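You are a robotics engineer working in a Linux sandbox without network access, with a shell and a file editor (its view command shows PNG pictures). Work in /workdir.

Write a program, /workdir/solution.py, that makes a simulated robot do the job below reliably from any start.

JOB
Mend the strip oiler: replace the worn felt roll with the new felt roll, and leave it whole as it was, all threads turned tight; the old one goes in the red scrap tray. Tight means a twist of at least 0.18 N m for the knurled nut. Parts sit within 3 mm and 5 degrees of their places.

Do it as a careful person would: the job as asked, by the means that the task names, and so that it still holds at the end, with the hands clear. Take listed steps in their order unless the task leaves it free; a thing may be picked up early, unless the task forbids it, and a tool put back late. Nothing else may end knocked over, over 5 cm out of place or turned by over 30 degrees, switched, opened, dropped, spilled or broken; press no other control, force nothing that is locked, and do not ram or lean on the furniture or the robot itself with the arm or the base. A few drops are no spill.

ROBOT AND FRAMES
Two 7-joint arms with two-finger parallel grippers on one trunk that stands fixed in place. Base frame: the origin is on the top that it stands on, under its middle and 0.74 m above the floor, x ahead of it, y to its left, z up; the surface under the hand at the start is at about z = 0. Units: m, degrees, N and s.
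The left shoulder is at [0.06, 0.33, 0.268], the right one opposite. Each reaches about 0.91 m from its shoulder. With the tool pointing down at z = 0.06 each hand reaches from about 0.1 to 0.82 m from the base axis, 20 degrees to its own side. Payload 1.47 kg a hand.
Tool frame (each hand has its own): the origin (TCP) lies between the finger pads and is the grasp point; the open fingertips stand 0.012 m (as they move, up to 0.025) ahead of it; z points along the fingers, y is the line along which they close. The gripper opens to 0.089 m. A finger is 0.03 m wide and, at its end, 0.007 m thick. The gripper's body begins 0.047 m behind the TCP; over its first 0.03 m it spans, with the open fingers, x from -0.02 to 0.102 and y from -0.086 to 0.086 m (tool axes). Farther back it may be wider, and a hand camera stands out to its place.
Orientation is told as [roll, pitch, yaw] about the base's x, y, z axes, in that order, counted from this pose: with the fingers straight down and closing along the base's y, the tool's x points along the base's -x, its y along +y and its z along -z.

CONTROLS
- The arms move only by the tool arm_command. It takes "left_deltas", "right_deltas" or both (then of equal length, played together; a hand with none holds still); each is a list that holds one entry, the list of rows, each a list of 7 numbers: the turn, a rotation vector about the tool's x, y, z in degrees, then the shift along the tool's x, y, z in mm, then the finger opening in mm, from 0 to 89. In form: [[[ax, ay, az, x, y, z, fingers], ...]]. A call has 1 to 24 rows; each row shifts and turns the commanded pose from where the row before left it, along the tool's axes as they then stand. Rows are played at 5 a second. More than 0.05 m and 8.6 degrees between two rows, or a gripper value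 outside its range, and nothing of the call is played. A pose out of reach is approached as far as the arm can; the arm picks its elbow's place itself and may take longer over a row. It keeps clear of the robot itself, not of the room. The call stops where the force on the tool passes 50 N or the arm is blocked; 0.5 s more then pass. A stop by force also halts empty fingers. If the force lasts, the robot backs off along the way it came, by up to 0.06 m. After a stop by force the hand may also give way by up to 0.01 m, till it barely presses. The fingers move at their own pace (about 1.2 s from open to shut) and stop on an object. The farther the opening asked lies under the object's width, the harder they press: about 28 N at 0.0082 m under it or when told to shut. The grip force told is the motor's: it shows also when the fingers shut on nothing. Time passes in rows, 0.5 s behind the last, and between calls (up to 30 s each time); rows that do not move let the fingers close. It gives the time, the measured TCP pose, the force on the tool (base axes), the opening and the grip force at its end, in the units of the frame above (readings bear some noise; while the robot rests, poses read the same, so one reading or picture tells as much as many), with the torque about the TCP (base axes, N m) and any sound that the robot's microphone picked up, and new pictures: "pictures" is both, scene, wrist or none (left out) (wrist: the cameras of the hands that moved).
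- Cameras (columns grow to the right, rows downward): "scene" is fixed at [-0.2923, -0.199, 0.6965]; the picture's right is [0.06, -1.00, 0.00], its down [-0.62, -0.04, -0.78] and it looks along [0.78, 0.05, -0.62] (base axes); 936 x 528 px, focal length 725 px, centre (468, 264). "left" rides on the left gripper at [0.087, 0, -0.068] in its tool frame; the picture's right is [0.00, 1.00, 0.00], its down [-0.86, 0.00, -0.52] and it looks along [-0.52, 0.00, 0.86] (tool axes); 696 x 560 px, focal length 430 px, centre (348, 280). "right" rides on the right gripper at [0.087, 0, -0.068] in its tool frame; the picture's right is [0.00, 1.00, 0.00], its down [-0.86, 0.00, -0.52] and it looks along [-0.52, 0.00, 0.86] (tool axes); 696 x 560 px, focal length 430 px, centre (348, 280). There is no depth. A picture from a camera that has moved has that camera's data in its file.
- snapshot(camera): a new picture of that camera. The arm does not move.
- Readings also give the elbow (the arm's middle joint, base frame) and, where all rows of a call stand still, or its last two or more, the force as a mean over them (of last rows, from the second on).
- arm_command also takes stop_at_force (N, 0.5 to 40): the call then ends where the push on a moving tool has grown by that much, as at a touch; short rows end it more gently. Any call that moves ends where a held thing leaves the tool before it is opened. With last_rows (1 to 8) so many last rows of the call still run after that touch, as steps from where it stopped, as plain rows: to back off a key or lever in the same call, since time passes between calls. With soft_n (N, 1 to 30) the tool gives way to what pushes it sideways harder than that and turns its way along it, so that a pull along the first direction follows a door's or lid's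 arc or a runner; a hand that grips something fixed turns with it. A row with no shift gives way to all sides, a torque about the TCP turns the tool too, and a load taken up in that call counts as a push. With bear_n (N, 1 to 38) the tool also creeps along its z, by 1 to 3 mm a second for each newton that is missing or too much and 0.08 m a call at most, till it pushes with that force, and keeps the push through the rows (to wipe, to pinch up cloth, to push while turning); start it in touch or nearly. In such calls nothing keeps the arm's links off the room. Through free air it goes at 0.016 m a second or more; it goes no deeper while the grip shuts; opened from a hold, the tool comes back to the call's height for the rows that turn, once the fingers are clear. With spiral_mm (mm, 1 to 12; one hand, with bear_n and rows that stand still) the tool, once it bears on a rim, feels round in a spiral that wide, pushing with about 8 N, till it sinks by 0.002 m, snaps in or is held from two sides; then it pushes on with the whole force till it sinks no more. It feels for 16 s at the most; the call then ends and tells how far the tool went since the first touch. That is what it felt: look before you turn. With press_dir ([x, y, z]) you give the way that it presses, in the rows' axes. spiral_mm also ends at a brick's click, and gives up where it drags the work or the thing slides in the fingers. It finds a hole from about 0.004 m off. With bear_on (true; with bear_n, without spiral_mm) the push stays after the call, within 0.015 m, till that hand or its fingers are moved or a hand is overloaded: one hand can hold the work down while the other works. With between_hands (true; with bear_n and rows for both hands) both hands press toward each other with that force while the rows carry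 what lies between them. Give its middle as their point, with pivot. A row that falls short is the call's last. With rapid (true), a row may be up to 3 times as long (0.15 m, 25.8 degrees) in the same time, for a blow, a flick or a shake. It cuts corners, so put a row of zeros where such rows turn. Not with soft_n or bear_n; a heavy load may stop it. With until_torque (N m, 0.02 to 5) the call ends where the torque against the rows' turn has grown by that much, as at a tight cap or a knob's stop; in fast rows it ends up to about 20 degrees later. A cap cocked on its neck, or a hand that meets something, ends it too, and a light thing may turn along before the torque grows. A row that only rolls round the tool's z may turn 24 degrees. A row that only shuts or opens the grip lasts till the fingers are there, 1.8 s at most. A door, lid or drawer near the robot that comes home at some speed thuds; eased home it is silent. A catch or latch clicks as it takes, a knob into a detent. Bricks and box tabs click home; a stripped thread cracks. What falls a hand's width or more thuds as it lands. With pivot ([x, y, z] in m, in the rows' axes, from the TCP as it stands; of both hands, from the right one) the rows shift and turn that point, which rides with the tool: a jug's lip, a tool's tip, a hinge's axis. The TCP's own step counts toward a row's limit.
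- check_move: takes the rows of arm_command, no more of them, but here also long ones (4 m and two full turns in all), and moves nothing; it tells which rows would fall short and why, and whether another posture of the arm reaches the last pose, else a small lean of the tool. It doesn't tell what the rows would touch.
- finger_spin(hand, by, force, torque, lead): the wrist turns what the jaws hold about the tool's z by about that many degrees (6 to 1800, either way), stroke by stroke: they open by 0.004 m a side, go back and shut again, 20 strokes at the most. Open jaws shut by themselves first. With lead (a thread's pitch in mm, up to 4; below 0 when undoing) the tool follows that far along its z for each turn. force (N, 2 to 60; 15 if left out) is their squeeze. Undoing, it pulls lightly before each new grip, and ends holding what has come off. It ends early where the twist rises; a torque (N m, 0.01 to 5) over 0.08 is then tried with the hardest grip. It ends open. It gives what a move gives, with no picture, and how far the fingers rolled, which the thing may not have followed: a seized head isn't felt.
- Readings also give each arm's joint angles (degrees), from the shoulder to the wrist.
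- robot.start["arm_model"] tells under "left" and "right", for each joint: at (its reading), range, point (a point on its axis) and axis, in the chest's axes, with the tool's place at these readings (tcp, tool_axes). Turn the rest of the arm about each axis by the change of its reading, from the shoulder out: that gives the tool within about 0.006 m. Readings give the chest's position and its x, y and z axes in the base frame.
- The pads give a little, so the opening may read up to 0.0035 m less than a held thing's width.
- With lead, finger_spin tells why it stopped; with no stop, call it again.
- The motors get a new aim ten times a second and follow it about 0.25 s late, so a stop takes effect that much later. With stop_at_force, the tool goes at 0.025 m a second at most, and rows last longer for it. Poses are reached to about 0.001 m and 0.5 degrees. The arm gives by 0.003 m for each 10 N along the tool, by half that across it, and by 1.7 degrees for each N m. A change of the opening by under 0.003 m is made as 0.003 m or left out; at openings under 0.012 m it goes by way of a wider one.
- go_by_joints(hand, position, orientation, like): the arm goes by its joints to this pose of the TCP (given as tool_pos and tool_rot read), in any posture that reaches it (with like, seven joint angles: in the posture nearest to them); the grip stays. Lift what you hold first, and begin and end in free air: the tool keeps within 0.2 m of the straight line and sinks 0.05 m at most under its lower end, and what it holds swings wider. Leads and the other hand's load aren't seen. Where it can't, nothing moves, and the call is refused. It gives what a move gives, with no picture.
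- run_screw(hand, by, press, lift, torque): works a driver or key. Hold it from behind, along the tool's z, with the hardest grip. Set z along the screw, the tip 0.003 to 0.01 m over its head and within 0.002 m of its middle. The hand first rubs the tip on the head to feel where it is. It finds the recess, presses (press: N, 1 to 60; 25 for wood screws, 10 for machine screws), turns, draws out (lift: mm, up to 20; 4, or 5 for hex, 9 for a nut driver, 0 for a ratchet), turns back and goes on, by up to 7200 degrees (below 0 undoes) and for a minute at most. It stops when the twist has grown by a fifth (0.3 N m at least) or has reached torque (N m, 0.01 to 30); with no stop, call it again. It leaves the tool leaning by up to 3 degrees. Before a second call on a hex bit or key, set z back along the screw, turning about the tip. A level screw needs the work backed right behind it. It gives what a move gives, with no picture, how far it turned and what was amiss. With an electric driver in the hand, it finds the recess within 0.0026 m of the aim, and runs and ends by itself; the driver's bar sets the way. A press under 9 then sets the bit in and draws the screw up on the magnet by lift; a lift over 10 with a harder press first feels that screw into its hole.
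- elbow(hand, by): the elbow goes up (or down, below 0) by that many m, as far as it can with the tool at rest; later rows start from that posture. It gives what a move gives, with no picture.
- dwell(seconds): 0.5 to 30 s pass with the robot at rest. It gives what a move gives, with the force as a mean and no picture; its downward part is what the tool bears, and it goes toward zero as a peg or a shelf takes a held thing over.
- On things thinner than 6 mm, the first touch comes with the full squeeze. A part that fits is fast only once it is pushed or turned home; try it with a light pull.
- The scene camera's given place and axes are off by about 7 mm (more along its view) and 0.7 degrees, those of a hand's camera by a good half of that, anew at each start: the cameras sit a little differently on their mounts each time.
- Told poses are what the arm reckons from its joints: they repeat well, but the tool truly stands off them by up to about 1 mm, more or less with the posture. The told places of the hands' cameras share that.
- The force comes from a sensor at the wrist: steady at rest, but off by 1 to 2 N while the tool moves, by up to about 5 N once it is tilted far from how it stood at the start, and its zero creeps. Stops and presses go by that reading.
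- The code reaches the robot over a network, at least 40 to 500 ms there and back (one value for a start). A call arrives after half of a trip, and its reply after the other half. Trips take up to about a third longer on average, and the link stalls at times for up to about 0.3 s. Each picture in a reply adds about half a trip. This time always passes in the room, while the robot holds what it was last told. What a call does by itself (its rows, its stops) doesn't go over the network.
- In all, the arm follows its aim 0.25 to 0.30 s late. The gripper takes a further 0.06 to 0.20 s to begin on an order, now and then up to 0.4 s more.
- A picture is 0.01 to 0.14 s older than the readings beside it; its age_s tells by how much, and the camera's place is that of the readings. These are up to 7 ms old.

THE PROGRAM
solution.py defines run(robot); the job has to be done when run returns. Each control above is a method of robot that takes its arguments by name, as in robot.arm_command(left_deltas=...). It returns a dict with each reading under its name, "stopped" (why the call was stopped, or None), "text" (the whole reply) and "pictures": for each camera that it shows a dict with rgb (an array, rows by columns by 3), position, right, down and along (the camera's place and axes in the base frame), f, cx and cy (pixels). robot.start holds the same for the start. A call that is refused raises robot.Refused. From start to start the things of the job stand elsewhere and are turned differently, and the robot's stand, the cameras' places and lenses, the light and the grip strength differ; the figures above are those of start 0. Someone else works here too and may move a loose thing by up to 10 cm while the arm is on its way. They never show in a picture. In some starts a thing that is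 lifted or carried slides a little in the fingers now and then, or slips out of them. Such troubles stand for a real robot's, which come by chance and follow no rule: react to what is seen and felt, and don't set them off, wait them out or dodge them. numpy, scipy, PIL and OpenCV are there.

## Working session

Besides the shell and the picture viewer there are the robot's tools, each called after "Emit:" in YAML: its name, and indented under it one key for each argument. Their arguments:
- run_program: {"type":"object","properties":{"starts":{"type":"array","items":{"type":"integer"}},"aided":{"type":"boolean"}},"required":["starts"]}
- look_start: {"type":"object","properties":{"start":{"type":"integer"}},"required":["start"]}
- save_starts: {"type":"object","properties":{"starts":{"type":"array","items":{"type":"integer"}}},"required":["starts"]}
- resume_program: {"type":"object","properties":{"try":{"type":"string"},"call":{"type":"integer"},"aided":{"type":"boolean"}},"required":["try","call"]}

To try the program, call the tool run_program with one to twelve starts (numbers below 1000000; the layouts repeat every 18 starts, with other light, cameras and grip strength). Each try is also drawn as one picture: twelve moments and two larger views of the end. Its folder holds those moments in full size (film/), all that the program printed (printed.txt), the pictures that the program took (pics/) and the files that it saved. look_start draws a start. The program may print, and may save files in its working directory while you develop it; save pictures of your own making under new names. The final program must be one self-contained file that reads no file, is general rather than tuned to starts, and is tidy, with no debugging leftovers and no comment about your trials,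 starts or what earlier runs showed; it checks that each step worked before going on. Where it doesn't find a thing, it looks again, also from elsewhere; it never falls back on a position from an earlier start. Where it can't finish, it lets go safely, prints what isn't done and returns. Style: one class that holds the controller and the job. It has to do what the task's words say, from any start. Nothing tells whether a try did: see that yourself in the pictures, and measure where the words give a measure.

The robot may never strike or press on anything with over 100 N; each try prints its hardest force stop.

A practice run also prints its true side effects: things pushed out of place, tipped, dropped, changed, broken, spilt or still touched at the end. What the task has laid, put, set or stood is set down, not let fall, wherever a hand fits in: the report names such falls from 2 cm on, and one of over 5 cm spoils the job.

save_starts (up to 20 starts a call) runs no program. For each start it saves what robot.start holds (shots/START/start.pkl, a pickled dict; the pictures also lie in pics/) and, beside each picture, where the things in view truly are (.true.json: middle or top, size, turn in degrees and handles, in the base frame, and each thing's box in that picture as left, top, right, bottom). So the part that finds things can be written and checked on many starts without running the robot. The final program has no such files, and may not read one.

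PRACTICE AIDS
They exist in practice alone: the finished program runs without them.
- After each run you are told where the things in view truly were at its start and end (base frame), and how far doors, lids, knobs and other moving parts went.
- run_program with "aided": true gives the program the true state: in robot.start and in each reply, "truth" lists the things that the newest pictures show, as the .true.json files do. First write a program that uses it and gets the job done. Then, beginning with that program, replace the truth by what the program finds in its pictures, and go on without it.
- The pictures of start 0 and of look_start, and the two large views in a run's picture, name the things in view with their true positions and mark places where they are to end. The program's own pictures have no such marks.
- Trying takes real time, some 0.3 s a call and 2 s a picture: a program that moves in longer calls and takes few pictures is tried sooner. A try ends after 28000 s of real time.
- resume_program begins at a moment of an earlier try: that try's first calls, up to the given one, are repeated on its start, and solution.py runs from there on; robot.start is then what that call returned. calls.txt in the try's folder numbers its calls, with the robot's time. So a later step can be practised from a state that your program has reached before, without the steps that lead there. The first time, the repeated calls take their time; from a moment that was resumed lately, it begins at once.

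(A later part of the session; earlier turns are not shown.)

```bash
cd /workdir; cat dev/src/p2_vision.py dev/src/p3_motion.py dev/src/p3b_parts.py
```

```text
# ---------------------------------------------------------------------------------------------
# Pictures
# ---------------------------------------------------------------------------------------------

# told: the camera's pose as the robot gives it; pose: the same, corrected for its mount.
View = namedtuple("View", "hand told pose focal centre colour paints robot")
Fit = namedtuple("Fit", "pose support count")
NO_FIT = Fit(None, 0.0, 0)
OUTLINED = ("warm", "red", "brown", "white", "paper", "green", "dark")

# How far a fit may shift (m) and turn (degrees) a thing along and about x, y and z.
STANDING = (0.02, 0.02, 0, 0, 0, 15)
FREE = (0.02, 0.02, 0.02, 15, 15, 15)
SHIFTING = (0.02, 0.02, 0, 0, 0, 0)
FIXED = (0, 0, 0, 0, 0, 0)


def ramp(values, zero, one):
    return np.clip((values - zero) / (one - zero), 0, 1)


def bench_colour(rgb):
    """The commonest grey-green of the picture, which serves as its white balance."""
    pixels = cv2.resize(rgb, None, fx=1 / 8, fy=1 / 8, interpolation=cv2.INTER_AREA).reshape(-1, 3) + 1.0
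    pixels = pixels[(pixels[:, 1] > 30) & (pixels[:, 1] < 185)]
    red, green, blue = np.log(pixels).T
    tint, warmth = green - (red + blue) / 2, red - blue
    counts, tints, warmths = np.histogram2d(tint, warmth, (30, 40), ((0.01, 0.31), (-0.3, 0.5)))
    counts = cv2.GaussianBlur(counts, (0, 0), 1.2)
    # Paper under a green cast is told from the bench by the still greener bench beside it.
    merit = counts[:16] - 3 * counts[9:25]
    i, j = np.unravel_index(merit.argmax(), merit.shape)
    near = (np.abs(tint - tints[i] - 0.005) < 0.025) & (np.abs(warmth - warmths[j] - 0.01) < 0.06)
    return np.median(pixels[near], axis=0) if near.sum() > 20 else np.array([86.0, 90.0, 79.0])


def paints_of(colour):
    """For each kind of surface, how much each pixel looks like it (0 to 1)."""
    red, light, blue = np.moveaxis(np.log(cv2.GaussianBlur(colour, (0, 0), 0.9) + 0.03), -1, 0)
    red, blue = red - light, blue - light
    plain = ramp(red, 0.04, 0.08) * ramp(blue, -0.20, -0.11)
    white = np.maximum(plain * ramp(red, 0.30, 0.22) * ramp(light, -0.35, -0.05),
                       ramp(light, 0.5, 0.65) * ramp(blue, -0.2, -0.11))
    warm = ramp(blue, -0.32, -0.50) * ramp(red, 0.0, 0.08) * ramp(red + blue, 0.45, 0.2)
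    glaring_brass = ramp(light, 0.45, 0.6) * ramp(blue, -0.08, -0.16)
    return {"warm": np.maximum(warm, glaring_brass),
            "red": ramp(red, 0.50, 0.72) * ramp(red + blue, 0.25, 0.5),
            "brown": ramp(red, 0.18, 0.26) * ramp(red, 0.55, 0.45) * ramp(blue, -0.1, -0.18)
            * ramp(blue, -0.58, -0.44),
            "white": white,
            "paper": cv2.morphologyEx(cv2.blur(white, (5, 5)), cv2.MORPH_CLOSE, np.ones((61, 61), np.uint8)),
            "dark": plain * ramp(red, 0.55, 0.42) * ramp(light, 0.3, 0.1),
            "green": ramp(red, -0.08, -0.17),
            "bench": ramp(np.hypot(red, blue), 0.10, 0.06) * ramp(light, -1.1, -0.8) * ramp(light, 0.65, 0.5)}


def make_view(hand, picture, mount, robot):
    told = np.eye(4)
    axes = np.column_stack([picture[axis] for axis in ("right", "down", "along")])
    told[:3, :3] = Rotation.from_matrix(axes).as_matrix()
    told[:3, 3] = picture["position"]
    colour = (picture["rgb"] / bench_colour(picture["rgb"])).astype(np.float32)
    return View(hand, told, told @ mount, picture["f"], np.array([picture["cx"], picture["cy"]]) - 0.5,
                colour, paints_of(colour), robot)


def project(view, points):
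    local = apply(inverse(view.pose), points)
    return view.centre + view.focal * local[..., :2] / np.maximum(local[..., 2:], 1e-3)


def pixel_rays(view, pixels):
    """A point on each pixel's line of sight, at unit depth."""
    return apply(view.pose, np.column_stack([(pixels - view.centre) / view.focal, np.ones(len(pixels))]))


def sample(image, pixels):
    pixels = np.clip(pixels, -100, 3000).astype(np.float32)
    return cv2.remap(image, pixels[..., 0], pixels[..., 1], cv2.INTER_LINEAR)


def uncovered(view, solids):
    """The part of the picture (1) that neither the robot nor the solids cover."""
    mask = np.ones(view.colour.shape[:2], np.uint8)
    for solid in [*view.robot, *solids]:
        points = skin([solid], max(solid.half.max() / 3, 0.01))[0]
        points = points[apply(inverse(view.pose), points)[:, 2] > 0.02]
        if len(points) > 2:
            cv2.fillConvexPoly(mask, cv2.convexHull(project(view, points).round().astype(np.int32)), 0)
    return cv2.erode(mask, np.ones((5, 5), np.uint8)).astype(np.float32)


def nearness_map(view, solids):
    """For each pixel, one over the depth at which it shows a solid; 0 where it shows none."""
    height, width = view.colour.shape[:2]
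    pixels = np.stack(np.meshgrid(np.arange(1.5, width, 4), np.arange(1.5, height, 4)), -1)
    rays = pixel_rays(view, pixels.reshape(-1, 2))
    depth = np.min([ray_entry(solid, view.pose[:3, 3], rays) for solid in solids], axis=0)
    nearness = 1 / np.maximum(depth, 0.01).reshape(pixels.shape[:2]).astype(np.float32)
    return cv2.resize(nearness, (width, height), interpolation=cv2.INTER_NEAREST)


def grid(area, cell):
    xs, ys = (np.arange(low, high, cell) for low, high in area)
    return np.stack([*np.meshgrid(xs, ys), np.zeros((len(ys), len(xs)))], -1)


def paint_at(views, masks, paint, points):
    """What each view shows of a paint at the points; nan where it doesn't show them."""
    layers = []
    for view, mask in zip(views, masks):
        pixels = project(view, points)
        layers.append(np.where(sample(mask, pixels) > 0.9, sample(view.paints[paint], pixels), np.nan))
    return np.ma.masked_invalid(layers)


def likely_poses(shape, lie, views, masks, area, cell, count):
    """Poses, best first, at which the shape's level cuts (paint, height) agree with the views.

    The shape keeps its lie on the bench, and is shifted over the area and turned about the vertical.
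    """
    rest, cuts = lie
    solids = placed(shape, rest)
    cells = grid(area, cell)
    size = max(np.linalg.norm(solid.pose[:2, 3]) + np.linalg.norm(solid.half) for solid in solids)
    rim = max(2 * cell, 0.15 * size)
    radius = int((size + 2 * rim) / cell) + 1
    patch = grid([(-radius * cell, (radius + 0.5) * cell)] * 2, cell)
    maps, kernels = [], []
    for paint, height in cuts:
        shown = paint_at(views, masks, paint, cells + height * UP)
        agreed = (shown.mean(0) + shown.min(0)) / 2 * (1 - 0.6 / np.maximum(shown.count(0), 1))
        maps.append(agreed.filled(0).astype(np.float32))
        gap = gap_to([solid for solid in solids if solid.paint == paint], patch + height * UP)
        inside = (gap < cell / 2).astype(np.uint8)
        away = cv2.distanceTransform(1 - inside, cv2.DIST_L2, 3) * cell
        around = (away > rim) & (away < 2 * rim)
        kernels.append((inside / max(inside.sum(), 1) - 0.7 * around / max(around.sum(), 1)).astype(np.float32))
    yaws = np.arange(0, 360, 10)
    scores = np.ones((len(yaws), *cells.shape[:2]), np.float32)
    for score, yaw in zip(scores, yaws):
        turn = cv2.getRotationMatrix2D((radius, radius), -float(yaw), 1)
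        for shown, kernel in zip(maps, kernels):
            match = cv2.filter2D(shown, -1, cv2.warpAffine(kernel, turn, kernel.shape),
                                 borderType=cv2.BORDER_CONSTANT)
            score *= np.maximum(match, 0.01) ** (1 / len(cuts))
    found = []
    for _ in range(count):
        k, i, j = np.unravel_index(scores.argmax(), scores.shape)
        if scores[k, i, j] < 0.08:
            break
        found.append((float(scores[k, i, j]), frame(cells[i, j], yaws[k]) @ rest))
        alike = np.abs((yaws - yaws[k] + 180) % 360 - 180) < 25
        near = np.linalg.norm(cells - cells[i, j], axis=-1) < 0.4 * size
        scores[alike[:, None, None] & near] = -1
    return found


def tumbled_poses(shape, views, others, area, count):
    """Poses in any lie and at any height, best first, at which the views show the shape's paint."""
    paint, dice = shape[0].paint, np.random.default_rng(0)
    alike = [solid for solid in others if solid.paint in (paint, "paper", "trim")]
    maps = [np.minimum(view.paints[paint] - 0.5, 0.5 * uncovered(view, alike)) for view in views]
    screens = [nearness_map(view, others + view.robot) for view in views]

    def agreement(points):
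        """The paint speaks for a point and its lack against it, unless the point would be hidden."""
        total = 0.0
        for view, shown, screen in zip(views, maps, screens):
            pixels, depth = project(view, points), (points - view.pose[:3, 3]) @ view.pose[:3, 2]
            total = total + sample(shown, pixels) * (sample(screen, pixels) * depth < 1)
        return total

    layers = np.stack([grid(area, 0.005) + height * UP for height in np.arange(0.005, 0.14, 0.005)])
    filled = np.stack([cv2.blur(agreement(layer), (5, 5)) for layer in layers])
    places = layers.reshape(-1, 3)[np.argsort(-filled.ravel())[:400:10]]
    turns = Rotation.from_quat(dice.normal(size=(len(places), 4))).as_matrix()
    points, each = dice.choice(skin(shape, 0.004)[0], 120), np.arange(len(places))
    for spread in np.geomspace(1, 0.04, 16):
        steps = spread * dice.normal(size=(len(places), 30, 6)) * np.linspace(0, 1, 30)[:, None]
        spins = Rotation.from_rotvec(steps[..., 3:].reshape(-1, 3)).as_matrix().reshape(-1, 30, 3, 3)
        turns, places = spins @ turns[:, None], places[:, None] + 0.02 * steps[..., :3]
        moved = points @ np.swapaxes(turns, -1, -2) + places[:, :, None]
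        scores = agreement(moved.reshape(-1, *points.shape)).mean(1).reshape(-1, 30)
        turns, places = turns[each, scores.argmax(1)], places[each, scores.argmax(1)]
    return [nudge(places[k], Rotation.from_matrix(turns[k]).as_rotvec()) for k in np.argsort(-scores.max(1))[:count]]


def outline_matches(view, shape, pose, others, reach):
    """Pair points of the thing's outline with the edges within reach pixels of them.

    Gives the points (in the thing's axes), the edges' pixels and normals, and how many points
    should be in sight.
    """
    eye, solids = view.pose[:3, 3], placed(shape, pose)
    spacing = max(5 * np.linalg.norm(pose[:3, 3] - eye) / view.focal, 0.0015)
    parts = [(index, *outline(solid, eye, spacing)) for index, solid in enumerate(solids)
             if solid.paint in OUTLINED]
    owner = np.concatenate([np.full(len(points), index) for index, points, _ in parts])
    points, ways = (np.vstack([part[k] for part in parts]) for k in (1, 2))
    outward = unit(np.cross(points - eye, ways))
    centres = np.array([solid.pose[:3, 3] for solid in solids])[owner]
    outward *= np.sign(((points - centres) * outward).sum(1))[:, None]
    pixels = project(view, points)
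    normals = unit(project(view, points + MM * outward) - pixels)
    size = np.array(view.colour.shape[1::-1])
    keep = np.all((pixels > 8) & (pixels < size - 8), axis=1) & (apply(inverse(view.pose), points)[:, 2] > 0.03)
    owner, points, pixels, normals = owner[keep], points[keep], pixels[keep], normals[keep]
    if len(points):
        # An edge shows only where the thing's paint lies inside it and something else behind it.
        scene = [*solids, *others, *view.robot]
        paints = np.array([solid.paint for solid in scene])
        depth = apply(inverse(view.pose), points)[:, 2]
        inner, outer = (np.array([ray_entry(solid, eye, rays) for solid in scene])
                        for rays in (pixel_rays(view, pixels + side * 3 * normals) for side in (-1, 1)))
        behind = np.isinf(outer.min(0)) | ((paints[outer.argmin(0)] != paints[owner])
                                           & (outer.min(0) > depth - 0.006))
        keep = (inner.argmin(0) == owner) & np.isfinite(inner.min(0)) & behind
        owner, points, pixels, normals = owner[keep], points[keep], pixels[keep], normals[keep]
    if not len(points):
        return points, pixels, normals, 0

    steps = np.arange(-reach - 4, reach + 4.01, 0.5)
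    lines = pixels[:, None] + steps[:, None] * normals[:, None]
    likeness = np.zeros(lines.shape[:2], np.float32)
    for paint in set(paints[owner]):
        likeness[paints[owner] == paint] = sample(view.paints[paint], lines[paints[owner] == paint])
    likeness = cv2.blur(likeness, (3, 1))
    drop = likeness[:, 3:-13] - likeness[:, 13:-3]
    aside = 0.8 * normals[:, None, ::-1] * [1, -1]
    colours = sum(sample(view.colour, lines + side * aside) for side in (-1, 0, 1))
    slope = np.linalg.norm(colours[:, 10:-6] - colours[:, 6:-10], axis=-1)
    slope /= slope.max(1, keepdims=True) + 1e-6
    best = (drop * (0.5 + 0.5 * slope) * (1 - 0.3 * (steps[8:-8] / reach) ** 2)).argmax(1)
    rows = np.arange(len(best))[:, None]
    window = colours[rows, best[:, None] + np.arange(3, 14)]
    change = window[:, -1] - window[:, 0]
    weight = np.maximum((np.diff(window, axis=1) * change[:, None]).sum(-1), 0) ** 2
    offset = steps[best + 8] + (weight * np.arange(-2.25, 2.3, 0.5)).sum(1) / (weight.sum(1) + 1e-9)
    found = drop[rows[:, 0], best] > 0.3
    return (apply(inverse(pose), points[found]), (pixels + offset[:, None] * normals)[found],
            normals[found], len(points))


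def fit(shape, pose, views, others, freedom=STANDING, reaches=(14, 7, 3), axes=np.eye(3), with_mount=False):
    """Move the thing until its outline lies on the pictures' edges.

    The freedom counts along the given axes. With with_mount, the mount of the camera that took
    the views is fitted too and given as well.
    """
    scale = np.array([*freedom[:3], *np.radians(freedom[3:]), *[0.005] * 3, *[0.01] * 3])
    loose = scale * np.repeat([1, with_mount], 6) > 0
    guess, first_mount = np.zeros(loose.sum()), inverse(views[0].told) @ views[0].pose

    def unpack(values):
        full = np.zeros(12)
        full[loose] = values * scale[loose]
        mount = first_mount @ nudge(full[6:9], full[9:])
        moved = [view._replace(pose=view.told @ mount) for view in views] if with_mount else views
        own = pose[:3, :3].T @ axes
        return pose @ nudge(own @ full[:3], own @ full[3:6]), moved, mount

    def misses(values):
        thing, moved, _ = unpack(values)
        return np.concatenate([((project(view, apply(thing, points)) - pixels) * normals).sum(1)
                               for view, (points, pixels, normals, _) in zip(moved, matches)])

    def costs(values, usual):
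        miss = misses(values) / usual
        return np.concatenate([usual * np.sign(miss) * np.sqrt(np.log1p(miss ** 2)), values])

    for reach in reaches:
        thing, moved, _ = unpack(guess)
        matches = [outline_matches(view, shape, thing, others, reach) for view in moved]
        if sum(len(match[0]) for match in matches) < 8:
            return (NO_FIT, first_mount) if with_mount else NO_FIT
        guess = least_squares(costs, guess, args=(reach / 5,), max_nfev=12).x
    thing, _, mount = unpack(guess)
    count = sum(match[3] for match in matches)
    result = Fit(thing, float((np.abs(misses(guess)) < reaches[-1] / 2).sum() / count), count)
    return (result, mount) if with_mount else result


# ---------------------------------------------------------------------------------------------
# Paths
# ---------------------------------------------------------------------------------------------

ROW_TURN = 7.0


def part_way(start, goal, share):
    spin = Rotation.from_matrix(start[:3, :3].T @ goal[:3, :3]).as_rotvec()
    return shifted(start @ nudge((0, 0, 0), share * spin), share * (goal[:3, 3] - start[:3, 3]))


def line(start, goal, stride):
    """Poses from start (left out) straight to goal, turning the short way round."""
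    count = int(max(1, np.ceil(distance(start, goal) / stride), np.ceil(turn_between(start, goal) / ROW_TURN)))
    return [part_way(start, goal, share) for share in np.arange(1, count + 1) / count]


def sweep(hand, start, start_turn, goal, bow, stride):
    """Poses from start (left out) to goal that keep the last joint off its ends.

    With bow 0 the way is straight; with bow 1 it goes round the shoulder.
    """
    shoulder, ends = SHOULDERS[hand] * [1, 1, 0], []
    for pose, turn in ((start, start_turn), (goal, wrist_turn(hand, goal))):
        at, bearing = pose[:3, 3], bearing_of(hand, pose[:3, 3])
        ends.append(np.array([*at, np.hypot(*(at - shoulder)[:2]), bearing, bearing + turn,
                              *heading_and_lean(pose)[1]]))
    change = np.abs(ends[1] - ends[0])
    length = np.linalg.norm([change[2], change[3], max(ends[0][3], ends[1][3]) * np.radians(change[4])])
    count = int(max(1, np.ceil(length / stride),
                    np.ceil(np.hypot(change[5], np.degrees(np.linalg.norm(change[6:]))) / ROW_TURN)))
    poses = []
    for share in np.arange(1, count + 1) / count:
        x, y, z, radius, bearing, yaw, *lean = ends[0] + share * (ends[1] - ends[0])
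        round_about = shoulder + apply(frame(yaw=bearing), [radius, 0, z])
        at = (1 - bow) * np.array([x, y, z]) + bow * round_about
        poses.append(frame(at, yaw) @ nudge((0, 0, 0), lean) @ DOWN)
    return poses


def arm_points(hand, tool, elbow=None):
    """Points along the middle of the forearm and, with the elbow given, of the upper arm too."""
    wrist, raised_elbow, _ = arm_posture(hand, tool)
    if elbow is None:
        return np.linspace(wrist, raised_elbow, 7)
    return np.vstack([np.linspace(wrist, elbow, 5), np.linspace(elbow, SHOULDERS[hand], 4)[1:]])


@lru_cache(maxsize=None)
def hand_points(opening):
    """Points on the hand, and the room that each needs for the hand between them to stay clear."""
    points, room = [], []
    for solid in hand_shape(opening):
        spacing = float(np.clip(1.2 * solid.half.min(), 0.0045, 0.022))
        points.append(skin([solid], spacing)[0])
        room.append(np.full(len(points[-1]), max(0.5 * (spacing - 0.01), 0)))
    return np.vstack(points), np.concatenate(room)


def least_gap(solids, points, room, enough):
    """The least gap (up to enough) between the solids and points that need the given room."""
    least = enough
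    for solid in solids:
        reach = np.abs(solid.pose[:3, :3]) @ solid.half + enough + room.max()
        near = np.all(np.abs(points - solid.pose[:3, 3]) < reach, axis=1)
        if near.any():
            least = min(least, float((gap_to([solid], points[near]) - room[near]).min()))
    return least


# ---------------------------------------------------------------------------------------------
# How things lie and how parts are gripped
# ---------------------------------------------------------------------------------------------

@lru_cache(maxsize=None)
def surface_of(name):
    return skin(SHAPES[name], 0.004)[0]


def on_bench(name, pose):
    """The pose raised or lowered until the thing touches the bench."""
    return shifted(pose, -apply(pose, surface_of(name))[:, 2].min() * UP)


def tilt_of(name, pose):
    """How far a part is from lying as it does in the oiler."""
    return abs(90 - angle(pose[:3, 0], UP)) if name.endswith("roll") else angle(pose[:3, 2], UP)


# A way to lie on the bench: the pose, and the level cuts (paint, height) that show it.
Lie = namedtuple("Lie", "pose cuts")
LIES = {
    "leaflet": [Lie(frame(), [("paper", z) for z in (0.002, 0.03, 0.1, 0.2)])],
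    "whole oiler": [Lie(frame(), [("warm", 0.098), ("warm", 0.125), ("green", 0.01)])],
    "tray": [Lie(frame(), [("red", 0.003), ("red", 0.02)])],
    "rest": [Lie(frame(), [("brown", 0.004)])],
    "new roll": [Lie(on_bench("new roll", frame()), [("white", 0.022)])],
    "worn roll": [Lie(on_bench("worn roll", frame()), [("dark", 0.022)])],
    "bridge": [Lie(on_bench("bridge", frame()), [("warm", 0.008), ("warm", 0.03)]),
               Lie(on_bench("bridge", frame(roll=99)), [("warm", 0.015), ("warm", 0.025)])],
    "nut": [Lie(on_bench("nut", frame(roll=roll)), [("warm", z)])
            for roll, z in ((0, 0.012), (180, 0.007), (90, 0.013))],
}

# Each part is gripped on a cylinder. In mm: the width between the fingers, the opening that lets go,
# the places along the cylinder's axis, how far the fingertips reach past such a place, how far aside
# of it the fingers' middle lies, and the openings to come at it with; the first of each is preferred.
Grip = namedtuple("Grip", "axis width release places depths asides openings")
ROLL_GRIP = Grip(0, 36, 44, (0, 8, -8, 14, -14), (10, 6), (0,), (52, 44))
GRIPS = {"nut": Grip(2, 26, 38, (2,), (6, 3, 0), (0, 9, -9), (38, 31)),
         "bridge": Grip(2, 28, 38, (25, 32), (14, 7), (0,), (46, 38)),
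         "new roll": ROLL_GRIP, "worn roll": ROLL_GRIP}
# A lying part with no room at its sides is gripped from end to end.
ROLL_END_GRIP = Grip(0, 63, 72, (0, 4, -4), (-6.5,), (0, 8, -8), (78,))
END_GRIPS = {"bridge": Grip(2, 48, 58, (19,), (10, 4), (0, 8, -8), (60,)),
             "new roll": ROLL_END_GRIP, "worn roll": ROLL_END_GRIP}
Grasp = namedtuple("Grasp", "cost tool opening width")
LIE_COSTS = (0, 3, 12)      # of leaving a part upright, on its side and upside down


def grip_of(name, in_tool):
    """The grip that holds a part at this pose in the tool."""
    return END_GRIPS[name] if abs(in_tool[1, GRIPS[name].axis]) > 0.7 else GRIPS[name]


def grasps(name, pose):
    """Ways to take the part as it lies, cheapest first."""
    grip = GRIPS[name]
    axis = pose[:3, grip.axis]
    if abs(axis[2]) > 0.7:
        upward, stiffness = axis * np.sign(axis[2]), 30
        closings = [(0.3 * abs(np.sin(np.radians(spin))), turned(pose, axis, spin)[:3, 1], grip)
                    for spin in range(0, 360, 15)]
    else:
        upward, stiffness = UP, 80
        closings = [(abs(lean) / 100, side * turned(frame(), axis, lean)[:3, :3] @ unit(np.cross(UP, axis)), grip)
                    for side in (-1, 1) for lean in (0, 8, -8, 16, -16, 25, -25)]
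        closings += [(0.7, side * axis, END_GRIPS[name]) for side in (-1, 1) if name in END_GRIPS]
    found = []
    for (cost, closing, grip), pitch in product(closings, (0, 10, -10, 20, -20, 32, -32, 45, -45)):
        along = unit(np.cross(closing, np.cross(closing, upward)))
        tool = np.eye(4)
        tool[:3, :3] = np.column_stack([np.cross(closing, along), closing, along])
        tool = turned(tool, closing, pitch)
        for place, depth, aside, opening in product(grip.places, grip.depths, grip.asides, grip.openings):
            at = pose[:3, 3] + (place * axis + tool[:3, :3] @ [aside, 0, depth - fingertip(grip.width)]) * MM
            strain = (abs(pitch) / stiffness + abs(place - grip.places[0]) / 70 + (grip.depths[0] - depth) / 25
                      + abs(aside) / 25 + (grip.openings[0] - opening) / 60)
            found.append(Grasp(cost + strain, shifted(tool, at), opening, grip.width))
    return sorted(found, key=lambda grasp: grasp.cost)


def squared_up(name, in_tool):
    """A part's pose in the tool, with a round part spun about its axis to hang straight."""
    if name == "bridge":
        return in_tool
    axis = in_tool[:3, GRIPS[name].axis]
    if name == "nut":
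        across = unit(np.cross(axis, np.cross(DOWN[:3, 1], axis)))
        axes = np.cross(across, axis), across, axis
    else:
        axis = axis if axis[0] < 0 else -axis
        across = unit(np.cross(DOWN[:3, 2], axis))
        axes = axis, across, np.cross(axis, across)
    squared = in_tool.copy()
    squared[:3, :3] = np.column_stack(axes)
    return squared


def ways_to_set_down(name, in_tool):
    """(cost, pose) for the lies in which a part held like this can be set on the bench, cheapest first.

    It is then upright, on its side or upside down, or near enough to settle so.
    """
    grip, found = grip_of(name, in_tool), []
    hinge = in_tool[1, :3] if grip is GRIPS[name] else (1, 0, 0)
    for tilt in (0, 10, -10, 20, -20, 28, -28, 100, -100, 110, -110, 180, 165, -165):
        pose = on_bench(name, turned(frame(), hinge, tilt))
        tool = pose @ inverse(in_tool)
        quarters = round(abs(tilt) / 90)
        if apply(tool, hand_points(grip.width)[0])[:, 2].min() > 1.5 * MM and not (quarters and name.endswith("roll")):
            strain = abs(abs(tilt) - 90 * quarters) / 60 + (angle(tool[:3, 2], -UP) / 55) ** 3
            found.append((LIE_COSTS[quarters] + strain, pose))
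    return sorted(found, key=lambda pair: pair[0])


def look_alikes(name, pose):
    """The pose and, for the nut, the one upside down that has nearly the same outline."""
    return [pose, pose @ frame((0, 0, 0.005), roll=180)] if name == "nut" else [pose]


def same_way_round(name, pose, last):
    """The bridge looks the same from both ends: of its two poses, the one nearer to the last."""
    return min([pose, pose @ frame(yaw=180)] if name == "bridge" else [pose],
               key=lambda variant: turn_between(variant, last))


def best_first(pairs):
    return sorted(pairs, key=lambda pair: -pair[0])


def backed(tool, length):
    return tool @ frame((0, 0, -length))
```

```bash
cd /workdir; cat dev/src/p4_ctrl.py
```

```text
# ---------------------------------------------------------------------------------------------
# The controller and the job
# ---------------------------------------------------------------------------------------------

HANDS = ("right", "left")
OTHER = {"left": "right", "right": "left"}
OUTWARD = {"left": 1, "right": -1}
WIDE_OPEN = 89
HIGH = 0.41
HOVER = 0.045
WORK_AREA = ((0.0, 0.85), (-0.65, 0.6))
STATIONS = ((0.27, 0.2, 0), (0.42, 0.22, -90), (0.5, 0.1, -175))
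SPARE_STATIONS = ((0.3, 0.3, 60), (0.52, 0.28, -40), (0.33, 0.08, -130))
TOUCH = 4.0             # N
PITCH = 1.25            # mm a turn, of the stud's thread
THREAD = 0.0077         # m, from the nut's first catch down to its seat
TIGHT = 0.18            # N m
ROUND_NUT = grasps("nut", frame())[0].tool      # the tool's pose for turning the nut, in the nut's axes

Step = namedtuple("Step", "part purpose words")
STEPS = (Step("nut", "bench", "take off the nut"),
         Step("bridge", "bench", "take off the bridge"),
         Step("worn roll", "tray", "put the worn roll in the scrap tray"),
         Step("new roll", "seat", "fit the new roll"),
         Step("bridge", "seat", "put the bridge back"),
         Step("nut", "seat", "screw the nut on tight"))


class OilerMender:
    """Sees, moves and does the job; steps that go wrong raise RuntimeError and are tried anew."""

    def __init__(self, robot):
        self.robot = robot
        self.now = dict(robot.start)
        self.opening = dict.fromkeys(HANDS, WIDE_OPEN)
        self.aim = {hand: self.tool(hand) for hand in HANDS}    # the commanded poses
        self.mount = dict.fromkeys(HANDS, np.eye(4))
        self.oiler_for = {}     # the oiler's pose as each calibrated hand reckons it
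        self.where = {}         # poses of the things that are in no hand
        self.seated = set()     # parts that sit in the oiler
        self.hand = None        # the working hand
        self.held = None        # name of the part in that hand
        self.in_tool = None     # its pose in the tool's frame
        self.nut_tight = False  # whether the nut has been tightened anew
        self.spoilt_spots = []  # solids where a part could not be set down on the bench
        self.blocked = []       # tool poses on the way to which the fingers met something
        self.doubted = None     # a part's pose that the last look before taking it did not bear out
        self.wide_views = []

    # ---- readings and plain moves -----------------------------------------------------------

    def call(self, control, **arguments):
        try:
            reply = getattr(self.robot, control)(**arguments)
        except self.robot.Refused as refusal:
            raise RuntimeError(f"the robot refused a move ({refusal})") from refusal
        self.now.update(reply)
        return reply

    def tool(self, hand):
        roll, pitch, yaw = self.now[f"{hand}_tool_rot"]
        return frame(self.now[f"{hand}_tool_pos"], yaw, pitch, roll) @ DOWN

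    def width(self, hand):
        return self.now[f"{hand}_grip_width"] / MM

    def turn_now(self, hand):
        """The wrist's turn, on the same side of the last joint's gap as the joint itself."""
        turn = wrist_turn(hand, self.tool(hand))
        by_joint = 180 + OUTWARD[hand] * self.now[f"{hand}_joint angles"][6]
        return turn + 360 * round((by_joint - turn) / 360)

    def rows(self, hand, poses):
        steps = [inverse(last) @ pose for last, pose in zip([self.aim[hand], *poses], poses)]
        return [[*np.degrees(Rotation.from_matrix(step[:3, :3]).as_rotvec()).tolist(),
                 *(step[:3, 3] / MM).tolist(), float(self.opening[hand])] for step in steps]

    def play(self, hand, poses, **options):
        """Take the tool through the poses; gives why it was stopped, or None."""
        for first in range(0, len(poses), 24):
            some = poses[first:first + 24]
            reply = self.call("arm_command", **{f"{hand}_deltas": [self.rows(hand, some)]}, **options)
            # Rows count from the commanded pose, which the readings show only with some scatter.
            tool = self.tool(hand)
            astray = reply["stopped"] or distance(tool, some[-1]) > 0.002 or turn_between(tool, some[-1]) > 1.2
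            self.aim[hand] = tool if astray else part_way(some[-1], tool, 0.35)
            self.check_hold()
            if reply["stopped"]:
                return reply["stopped"]
        return None

    def use(self, control, hand, **arguments):
        """Call a control that moves the arm in a way of its own."""
        reply = self.call(control, hand=hand, **arguments)
        self.aim[hand] = self.tool(hand)
        return reply

    def check_hold(self):
        if self.held and self.width(self.hand) < grip_of(self.held, self.in_tool).width - 6:
            name, self.held = self.held, None
            self.where[name] = self.tool(self.hand) @ self.in_tool
            raise RuntimeError(f"the {name} slipped out of the fingers")

    def follow(self, hand, poses, **options):
        """Like play, but the last pose has to be reached."""
        stopped = self.play(hand, poses, **options)
        if distance(self.tool(hand), poses[-1]) > 0.006 or turn_between(self.tool(hand), poses[-1]) > 3:
            raise RuntimeError(f"the {hand} hand fell short ({stopped or 'out of reach'})")

    def slide(self, hand, goal, stride=0.03, **options):
        self.follow(hand, line(self.tool(hand), goal, stride), **options)

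    def settle(self, goal):
        """Take out what is left of the working hand's way to goal."""
        for _ in range(3):
            tool = self.tool(self.hand)
            if distance(tool, goal) < 0.0007 and turn_between(tool, goal) < 0.5:
                break
            self.slide(self.hand, goal)

    def feel_toward(self, goal, stride=0.002):
        """Move gently toward goal; tells whether a touch ended the move."""
        return bool(self.play(self.hand, line(self.tool(self.hand), goal, stride), stop_at_force=TOUCH))

    def fingers(self, hand, opening):
        self.opening[hand] = opening
        self.call("arm_command", **{f"{hand}_deltas": [[[0, 0, 0, 0, 0, 0, float(opening)]]]})

    # ---- keeping clear ----------------------------------------------------------------------

    def things(self, but=()):
        return [solid for name, pose in self.where.items() if name not in but
                for solid in placed(SHAPES[name], pose)]

    def room_round(self, name, pose):
        """The gap between the part at this pose and the other things."""
        return float(gap_to(self.things(but=[name]), apply(pose, surface_of(name))).min())

    def load(self, hand):
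        return placed(SHAPES[self.held], self.in_tool) if self.held and hand == self.hand else []

    def arm_solids(self, hand):
        tool, cube = self.tool(hand), block("robot", (-55, 55), (-55, 55), (-55, 55))
        links = arm_points(hand, tool, np.array(self.now[f"{hand}_elbow"]))
        return placed(hand_shape(self.width(hand)), tool) + [cube._replace(pose=frame(at)) for at in links]

    def clearance(self, hand, poses, opening, solids, load=(), enough=0.03):
        """The least gap to the solids that the hand, its forearm and a load in the tool keep."""
        points, room = hand_points(round(opening))
        if load:
            carried = skin(load, 0.008)[0]
            points, room = np.vstack([points, carried]), np.concatenate([room, np.zeros(len(carried))])
        points = np.vstack([apply(pose, points) for pose in poses])
        room = np.tile(room, len(poses))
        forearm = np.vstack([arm_points(hand, pose) for pose in poses])
        # With the tool far from upright, the forearm's place is less sure.
        girth = [0.055 if angle(pose[:3, 2], -UP) < 40 else 0.1 for pose in poses]
        return min(3 * float(points[:, 2].min()) - 0.004,
                   least_gap(solids + TRUNK, points, room, enough),
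                   least_gap(solids + TRUNK[:3], forearm, np.repeat(girth, len(forearm) // len(poses)), enough))

    def route(self, hand, goal, other_arm=True):
        """A clear way to goal with little climbing, as legs: up or down, across, and up or down."""
        start, solids = self.tool(hand), self.things() + (self.arm_solids(OTHER[hand]) if other_arm else [])

        def gap(poses):
            return self.clearance(hand, poses, self.width(hand), solids, self.load(hand))

        needs = (min(0.015, gap([start]) - 0.003), 0.015, min(0.015, gap([goal]) - 0.003))
        least_ease = min(0.0, reach_ease(hand, start) - 0.1, reach_ease(hand, goal) - 0.1)
        floor = max(start[2, 3], goal[2, 3], 0.1)
        heights = {floor, 0.13, 0.16, 0.19, 0.23, 0.28, 0.34, HIGH} if self.seated or self.oiler_for else {HIGH}
        for height in sorted(heights, key=lambda z: (z < floor, abs(z - floor))):
            over_start, over_goal = (shifted(pose, (height - pose[2, 3]) * UP) for pose in (start, goal))
            for bow in (0, 1):
                legs = [line(start, over_start, 0.03) if abs(height - start[2, 3]) > 0.002 else [],
                        sweep(hand, over_start, self.turn_now(hand), over_goal, bow, 0.03),
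                        line(over_goal, goal, 0.03) if abs(height - goal[2, 3]) > 0.002 else []]
                if all(reach_ease(hand, pose) > least_ease for leg in legs for pose in leg) and all(
                        gap(leg) >= need for leg, need in zip(legs, needs) if leg):
                    return [leg for leg in legs if leg]
        return None

    def in_reach(self, hand, poses):
        """Ask the robot whether the arm can follow these poses."""
        some = poses[::-max(1, int(np.ceil(len(poses) / 24)))][::-1]
        return "fall short" not in self.call("check_move", **{f"{hand}_deltas": [self.rows(hand, some)]})["text"]

    def travel(self, hand, goal, onward=()):
        """Go to goal if a clear way leads there and the arm can go on from it; tells whether it did."""
        def usable_route():
            legs = self.route(hand, goal)
            return legs if legs and self.in_reach(hand, [*sum(legs, []), *onward]) else None

        legs = usable_route()
        if not legs and self.route(hand, goal, other_arm=False) and self.stand_aside(OTHER[hand], far=True):
            legs = usable_route()
        return self.go_along(hand, legs)

    def go_along(self, hand, legs):
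        """Follow a route, if there is one, and keep the elbow up on the way; tells whether there was."""
        for leg in legs or ():
            stretch = 12 if all(angle(pose[:3, 2], -UP) < 12 for pose in leg) else 5
            for first in range(0, len(leg), stretch):
                self.follow(hand, leg[first:first + stretch])
                if self.now[f"{hand}_elbow"][2] < arm_posture(hand, self.tool(hand))[1][2] - 0.025:
                    self.use("elbow", hand, by=0.3)
                    self.check_hold()
        return bool(legs)

    def stand_aside(self, hand, far=False):
        """Raise an idle hand and draw it back to its own side; tells whether it moved."""
        bearing = OUTWARD[hand] * (75 if far else 25)
        at = SHOULDERS[hand] * [1, 1, 0] + apply(frame(yaw=bearing), [0.4 if far else 0.36, 0, HIGH])
        now = self.tool(hand)[:3, 3]
        if np.linalg.norm(now - at) < 0.02 or (now[2] > HIGH - 0.02 and OUTWARD[hand] * bearing_of(hand, now) > 70):
            return False
        turn = float(np.clip(self.turn_now(hand), 60, 300))
        return self.go_along(hand, self.route(hand, hanging(at, bearing + turn)))

    def work_with(self, hand):
        self.stand_aside(OTHER[hand])
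        self.hand = hand
        if hand not in self.oiler_for:
            self.calibrate()
        self.reckon_from(self.oiler_for[hand])

    def seat_of(self, name):
        return self.where["oiler"] @ SEATS[name]

    def at_seat(self, name, pose):
        """Whether a part at this pose sits in its seat or rests right over it."""
        x, y, z = (inverse(self.seat_of(name)) @ pose)[:3, 3]
        return np.hypot(x, y) < 0.006 and -0.003 < z < 0.026

    def reckon_from(self, oiler):
        self.where.update({name: oiler @ SEATS[name] for name in self.seated}, oiler=oiler)

    # ---- looking ----------------------------------------------------------------------------

    def look(self, hand):
        picture = self.call("snapshot", camera=hand)["pictures"][hand]
        self.check_hold()
        near = placed(self.load(hand) + hand_shape(self.width(hand))[6:], self.tool(hand))
        return make_view(hand, picture, self.mount[hand], near + self.arm_solids(OTHER[hand]) + TRUNK)

    def look_past_fingers(self, hand):
        if self.opening[hand] != WIDE_OPEN and not self.load(hand):
            self.fingers(hand, WIDE_OPEN)
        return self.look(hand)

    def look_around(self, target, turns, span, stagger=0.0):
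        """Views of target from about span away at about these turns of the working wrist."""
        hand, views, solids = self.hand, [], self.things()
        for turn in sorted(turns, reverse=self.turn_now(hand) > np.mean(turns)):
            stagger = -stagger
            for farther, aside in product((0, 0.04, 0.08, 0.13, 0.2), (0, 20, -20, 40, -40)):
                tool = hanging((0, 0, 0), bearing_of(hand, target) + turn + aside)
                tool[:3, 3] = target - apply(tool, CAMERA_AT + (span + farther) * CAMERA_ALONG + [0, stagger, 0])
                if (ease_of(hand, tool) > 0.15 and self.clearance(hand, [tool], WIDE_OPEN, solids) > 0.025
                        and self.travel(hand, tool)):
                    views.append(self.look_past_fingers(hand))
                    break
        return views

    def survey(self, stations):
        """Wide views of the bench from high up; stations are (x, y, yaw) as for the left hand."""
        views = []
        for hand in HANDS:
            self.stand_aside(OTHER[hand])
            for x, y, yaw in stations:
                if self.travel(hand, hanging((x, OUTWARD[hand] * y, HIGH), OUTWARD[hand] * yaw)):
                    views.append(self.look_past_fingers(hand))
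        return views

    def search(self, name, views, area=WORK_AREA, least=0.45):
        """The pose on the bench at which the thing fits the views best, or None."""
        shape, others = SHAPES[name], self.things(but=[name])
        masks = [uncovered(view, others) for view in views]
        cell = float(np.clip(max(solid.half.max() for solid in shape) / 15, 0.003, 0.01))
        best, best_merit = None, 0.0
        for lie in LIES[name] if views else ():
            for score, pose in likely_poses(shape, lie, views, masks, area, cell, 4):
                result = fit(shape, pose, views, others, reaches=(30, 14, 7))
                merit = score * result.support * result.count / (result.count + 60)
                if result.support > least and merit > best_merit:
                    best, best_merit = result.pose, merit
        return best

    def discover(self, name, least):
        """Find a thing in the wide views, taking more of them if need be."""
        pose = self.search(name, self.wide_views, least=least)
        if pose is None and len(self.wide_views) <= 2 * len(STATIONS):
            self.wide_views += self.survey(SPARE_STATIONS)
            if self.hand:
                self.work_with(self.hand)
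            pose = self.search(name, self.wide_views, least=least)
        return pose

    def calibrate(self):
        """Fit the working hand's camera mount and the oiler's exact pose to views from all sides."""
        hand, oiler, first = self.hand, self.where["oiler"], not self.oiler_for
        shape = OILER + [solid for name in self.seated - {"worn roll"} for solid in placed(SHAPES[name], SEATS[name])]
        others = self.things(but=["oiler", *self.seated])
        views = [view for view in self.wide_views if view.hand == hand and first]
        for turns in ((50, 135, 225, 310), (90, 180, 270)):
            views += self.look_around(apply(oiler, [0, 0, 0.08]), turns, 0.22, stagger=0.035)
            # The oiler is nearly the same from both ends, so the first hand tries both ways round.
            fits = [fit(shape, oiler @ frame(yaw=yaw), views, others, STANDING if first else SHIFTING,
                        (30, 16, 8, 4, 3), with_mount=True) for yaw in ((0, 180) if first else (0,)) if views]
            result, mount = max(fits, key=lambda pair: pair[0].support, default=(NO_FIT, None))
            if result.support > 0.65 and result.count > 300:
                self.oiler_for[hand] = result.pose
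                self.remount(hand, mount)
                return
        raise RuntimeError(f"the {hand} hand's camera cannot make out the oiler")

    def remount(self, hand, mount):
        self.mount[hand] = mount
        self.wide_views = [view._replace(pose=view.told @ mount) if view.hand == hand else view
                           for view in self.wide_views]

    def find_things(self, attempt):
        self.wide_views = self.survey(STATIONS + SPARE_STATIONS if attempt else STATIONS)
        self.where, self.seated, self.oiler_for = {}, set(), {}
        leaflet = self.discover("leaflet", 0.25)
        if leaflet is not None:
            self.where["leaflet"] = leaflet
        oiler = self.discover("whole oiler", 0.3)
        if oiler is None:
            raise RuntimeError("the oiler is not to be seen")
        self.seated = {"nut", "bridge", "worn roll"}
        self.reckon_from(oiler)
        self.work_with(self.hands_for(apply(oiler, [0, 0, 0.08]))[0])
        far_views = [view for view in self.wide_views if view.hand != self.hand]
        if far_views:
            self.remount(OTHER[self.hand], fit(SHAPES["whole oiler"], self.where["oiler"], far_views, [], FIXED,
                                               (16, 8, 4, 3), with_mount=True)[1])
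        if leaflet is not None:
            result = fit(LEAFLET, leaflet, self.wide_views, self.things(but=["leaflet"]), reaches=(14, 7, 5))
            self.where["leaflet"] = leaflet if result.pose is None else result.pose
        for name in ("tray", "rest", "new roll"):
            pose = self.discover(name, 0.45)
            if pose is not None:
                self.where[name] = pose
            elif name != "rest":
                raise RuntimeError(f"the {name} is not to be seen")
        return True

    @staticmethod
    def hands_for(point):
        """Both hands, the one that reaches the point better first."""
        return sorted(HANDS, key=lambda hand: np.linalg.norm(point - SHOULDERS[hand])
                      - min(0.6, ease_of(hand, hanging(point, bearing_of(hand, point) + 180))))

    def doubt_of(self, name, pose):
        """How unlikely a pose is: 0 where the thing lies on something, more if afloat or sunk into it."""
        if name in SEATS and self.at_seat(name, pose):
            return 0.0 if tilt_of(name, pose) < (4 if name == "nut" else 30) else 0.15
        gap = min(self.room_round(name, pose), pose[2, 3] - on_bench(name, pose)[2, 3])
        sunk = gap_to(placed(OILER, self.where["oiler"]), pose[:3, 3]) < -0.004
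        return 1.0 if sunk else 0.15 * (abs(gap) > 0.0025)

    def lies_like(self, name, pose):
        """The part in each of its usual lies, as near to this pose as may be, on whatever is under it."""
        column = pose[:3, 3] * [1, 1, 0] + np.arange(13)[:, None] * MM * UP
        ground = column[np.flatnonzero(gap_to(self.things(but=[name]), column) < 0.1 * MM).max(initial=0)]
        solids = placed(SHAPES[name], pose)
        return [min((frame(ground, yaw) @ lie.pose for yaw in range(0, 360, 15)),
                    key=lambda laid: gap_to(solids, apply(laid, surface_of(name))).mean()) for lie in LIES[name]]

    def fits_from(self, name, guesses, views):
        """(merit, pose) for the poses near the guesses that the views bear out."""
        shape, others, found = SHAPES[name], self.things(but=[name]), []
        for guess, freedom in product(guesses, (STANDING, FREE)):
            for variant in look_alikes(name, guess):
                result = fit(shape, variant, views, others, freedom)
                if result.support > 0.6 and result.count > 15:
                    doubt = 0.1 * (freedom is FREE) + self.doubt_of(name, result.pose)
                    found.append(((result.support - doubt) * result.count / (result.count + 10), result.pose))
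        return found

    def recognise(self, name, views, area):
        """A loose thing's pose: as it was, on the bench, over its seat or tumbled anyhow; or None."""
        def best_with(guesses):
            found.extend(self.fits_from(name, guesses, views))
            return max(found, key=lambda pair: pair[0])

        if not views:
            return None
        found = [(0.0, None)]
        likely = [pose for pose in (self.where[name], self.search(name, views, area)) if pose is not None]
        if name not in SEATS:
            return best_with(likely)[1]
        merit, pose = best_with(likely + [shifted(self.seat_of(name), rise * UP) for rise in (0, 0.008, 0.016, 0.024)])
        if merit < 0.68:
            tumbled = tumbled_poses(SHAPES[name], views, self.things(but=[name]), area, 6)
            pose = best_with(tumbled)[1]
            pose = best_with(self.lies_like(name, tumbled[0] if pose is None else pose))[1]
        return pose

    def keep_up_with(self, names, views):
        """Note where the views show that these things have been pushed a little."""
        for name in names:
            result = fit(SHAPES[name], self.where[name], views, self.things(but=[name]), reaches=(30, 14, 7, 3))
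            if result.support > 0.65 and result.count > 100 and distance(result.pose, self.where[name]) > 0.002:
                self.where[name] = result.pose

    def locate(self, name):
        """Look closely for a loose thing where it was last known to be, then everywhere."""
        last, surveys = self.where[name], [STATIONS, SPARE_STATIONS]
        for turns in [(90, 180, 270), *[(50, 135, 225, 310)] * 4]:
            at = self.where[name][:3, 3] * [1, 1, 0] + 0.02 * UP
            on_oiler = gap_to(placed(OILER, self.where["oiler"]), at) < 0.02
            views = self.look_around(at + 0.04 * on_oiler * UP, turns, 0.26)
            if views:
                self.keep_up_with(sorted(set(self.where) - {name, "oiler", "leaflet", *self.seated}), views)
            pose = self.recognise(name, views, [(mid - 0.18, mid + 0.18) for mid in at[:2]])
            if pose is not None:
                self.where[name] = same_way_round(name, pose, last)
                if np.linalg.norm(pose[:2, 3] - at[:2]) < 0.03:
                    return
            elif surveys:
                hand, pose = self.hand, self.recognise(name, self.survey(surveys.pop(0)), WORK_AREA)
                if pose is not None:
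                    self.where[name] = pose
                    hand = hand if self.held else self.hands_for(pose[:3, 3])[0]
                self.work_with(hand)
            else:
                break
        raise RuntimeError(f"the {name} is not to be seen")

    def is_there(self, name, within):
        """Whether a new picture shows the thing where it is taken to be."""
        pose = self.where[name]
        result = fit(SHAPES[name], pose, [self.look(self.hand)], self.things(but=[name]), reaches=(14, 7, 5))
        return result.support > 0.4 and distance(result.pose, pose) < within
```

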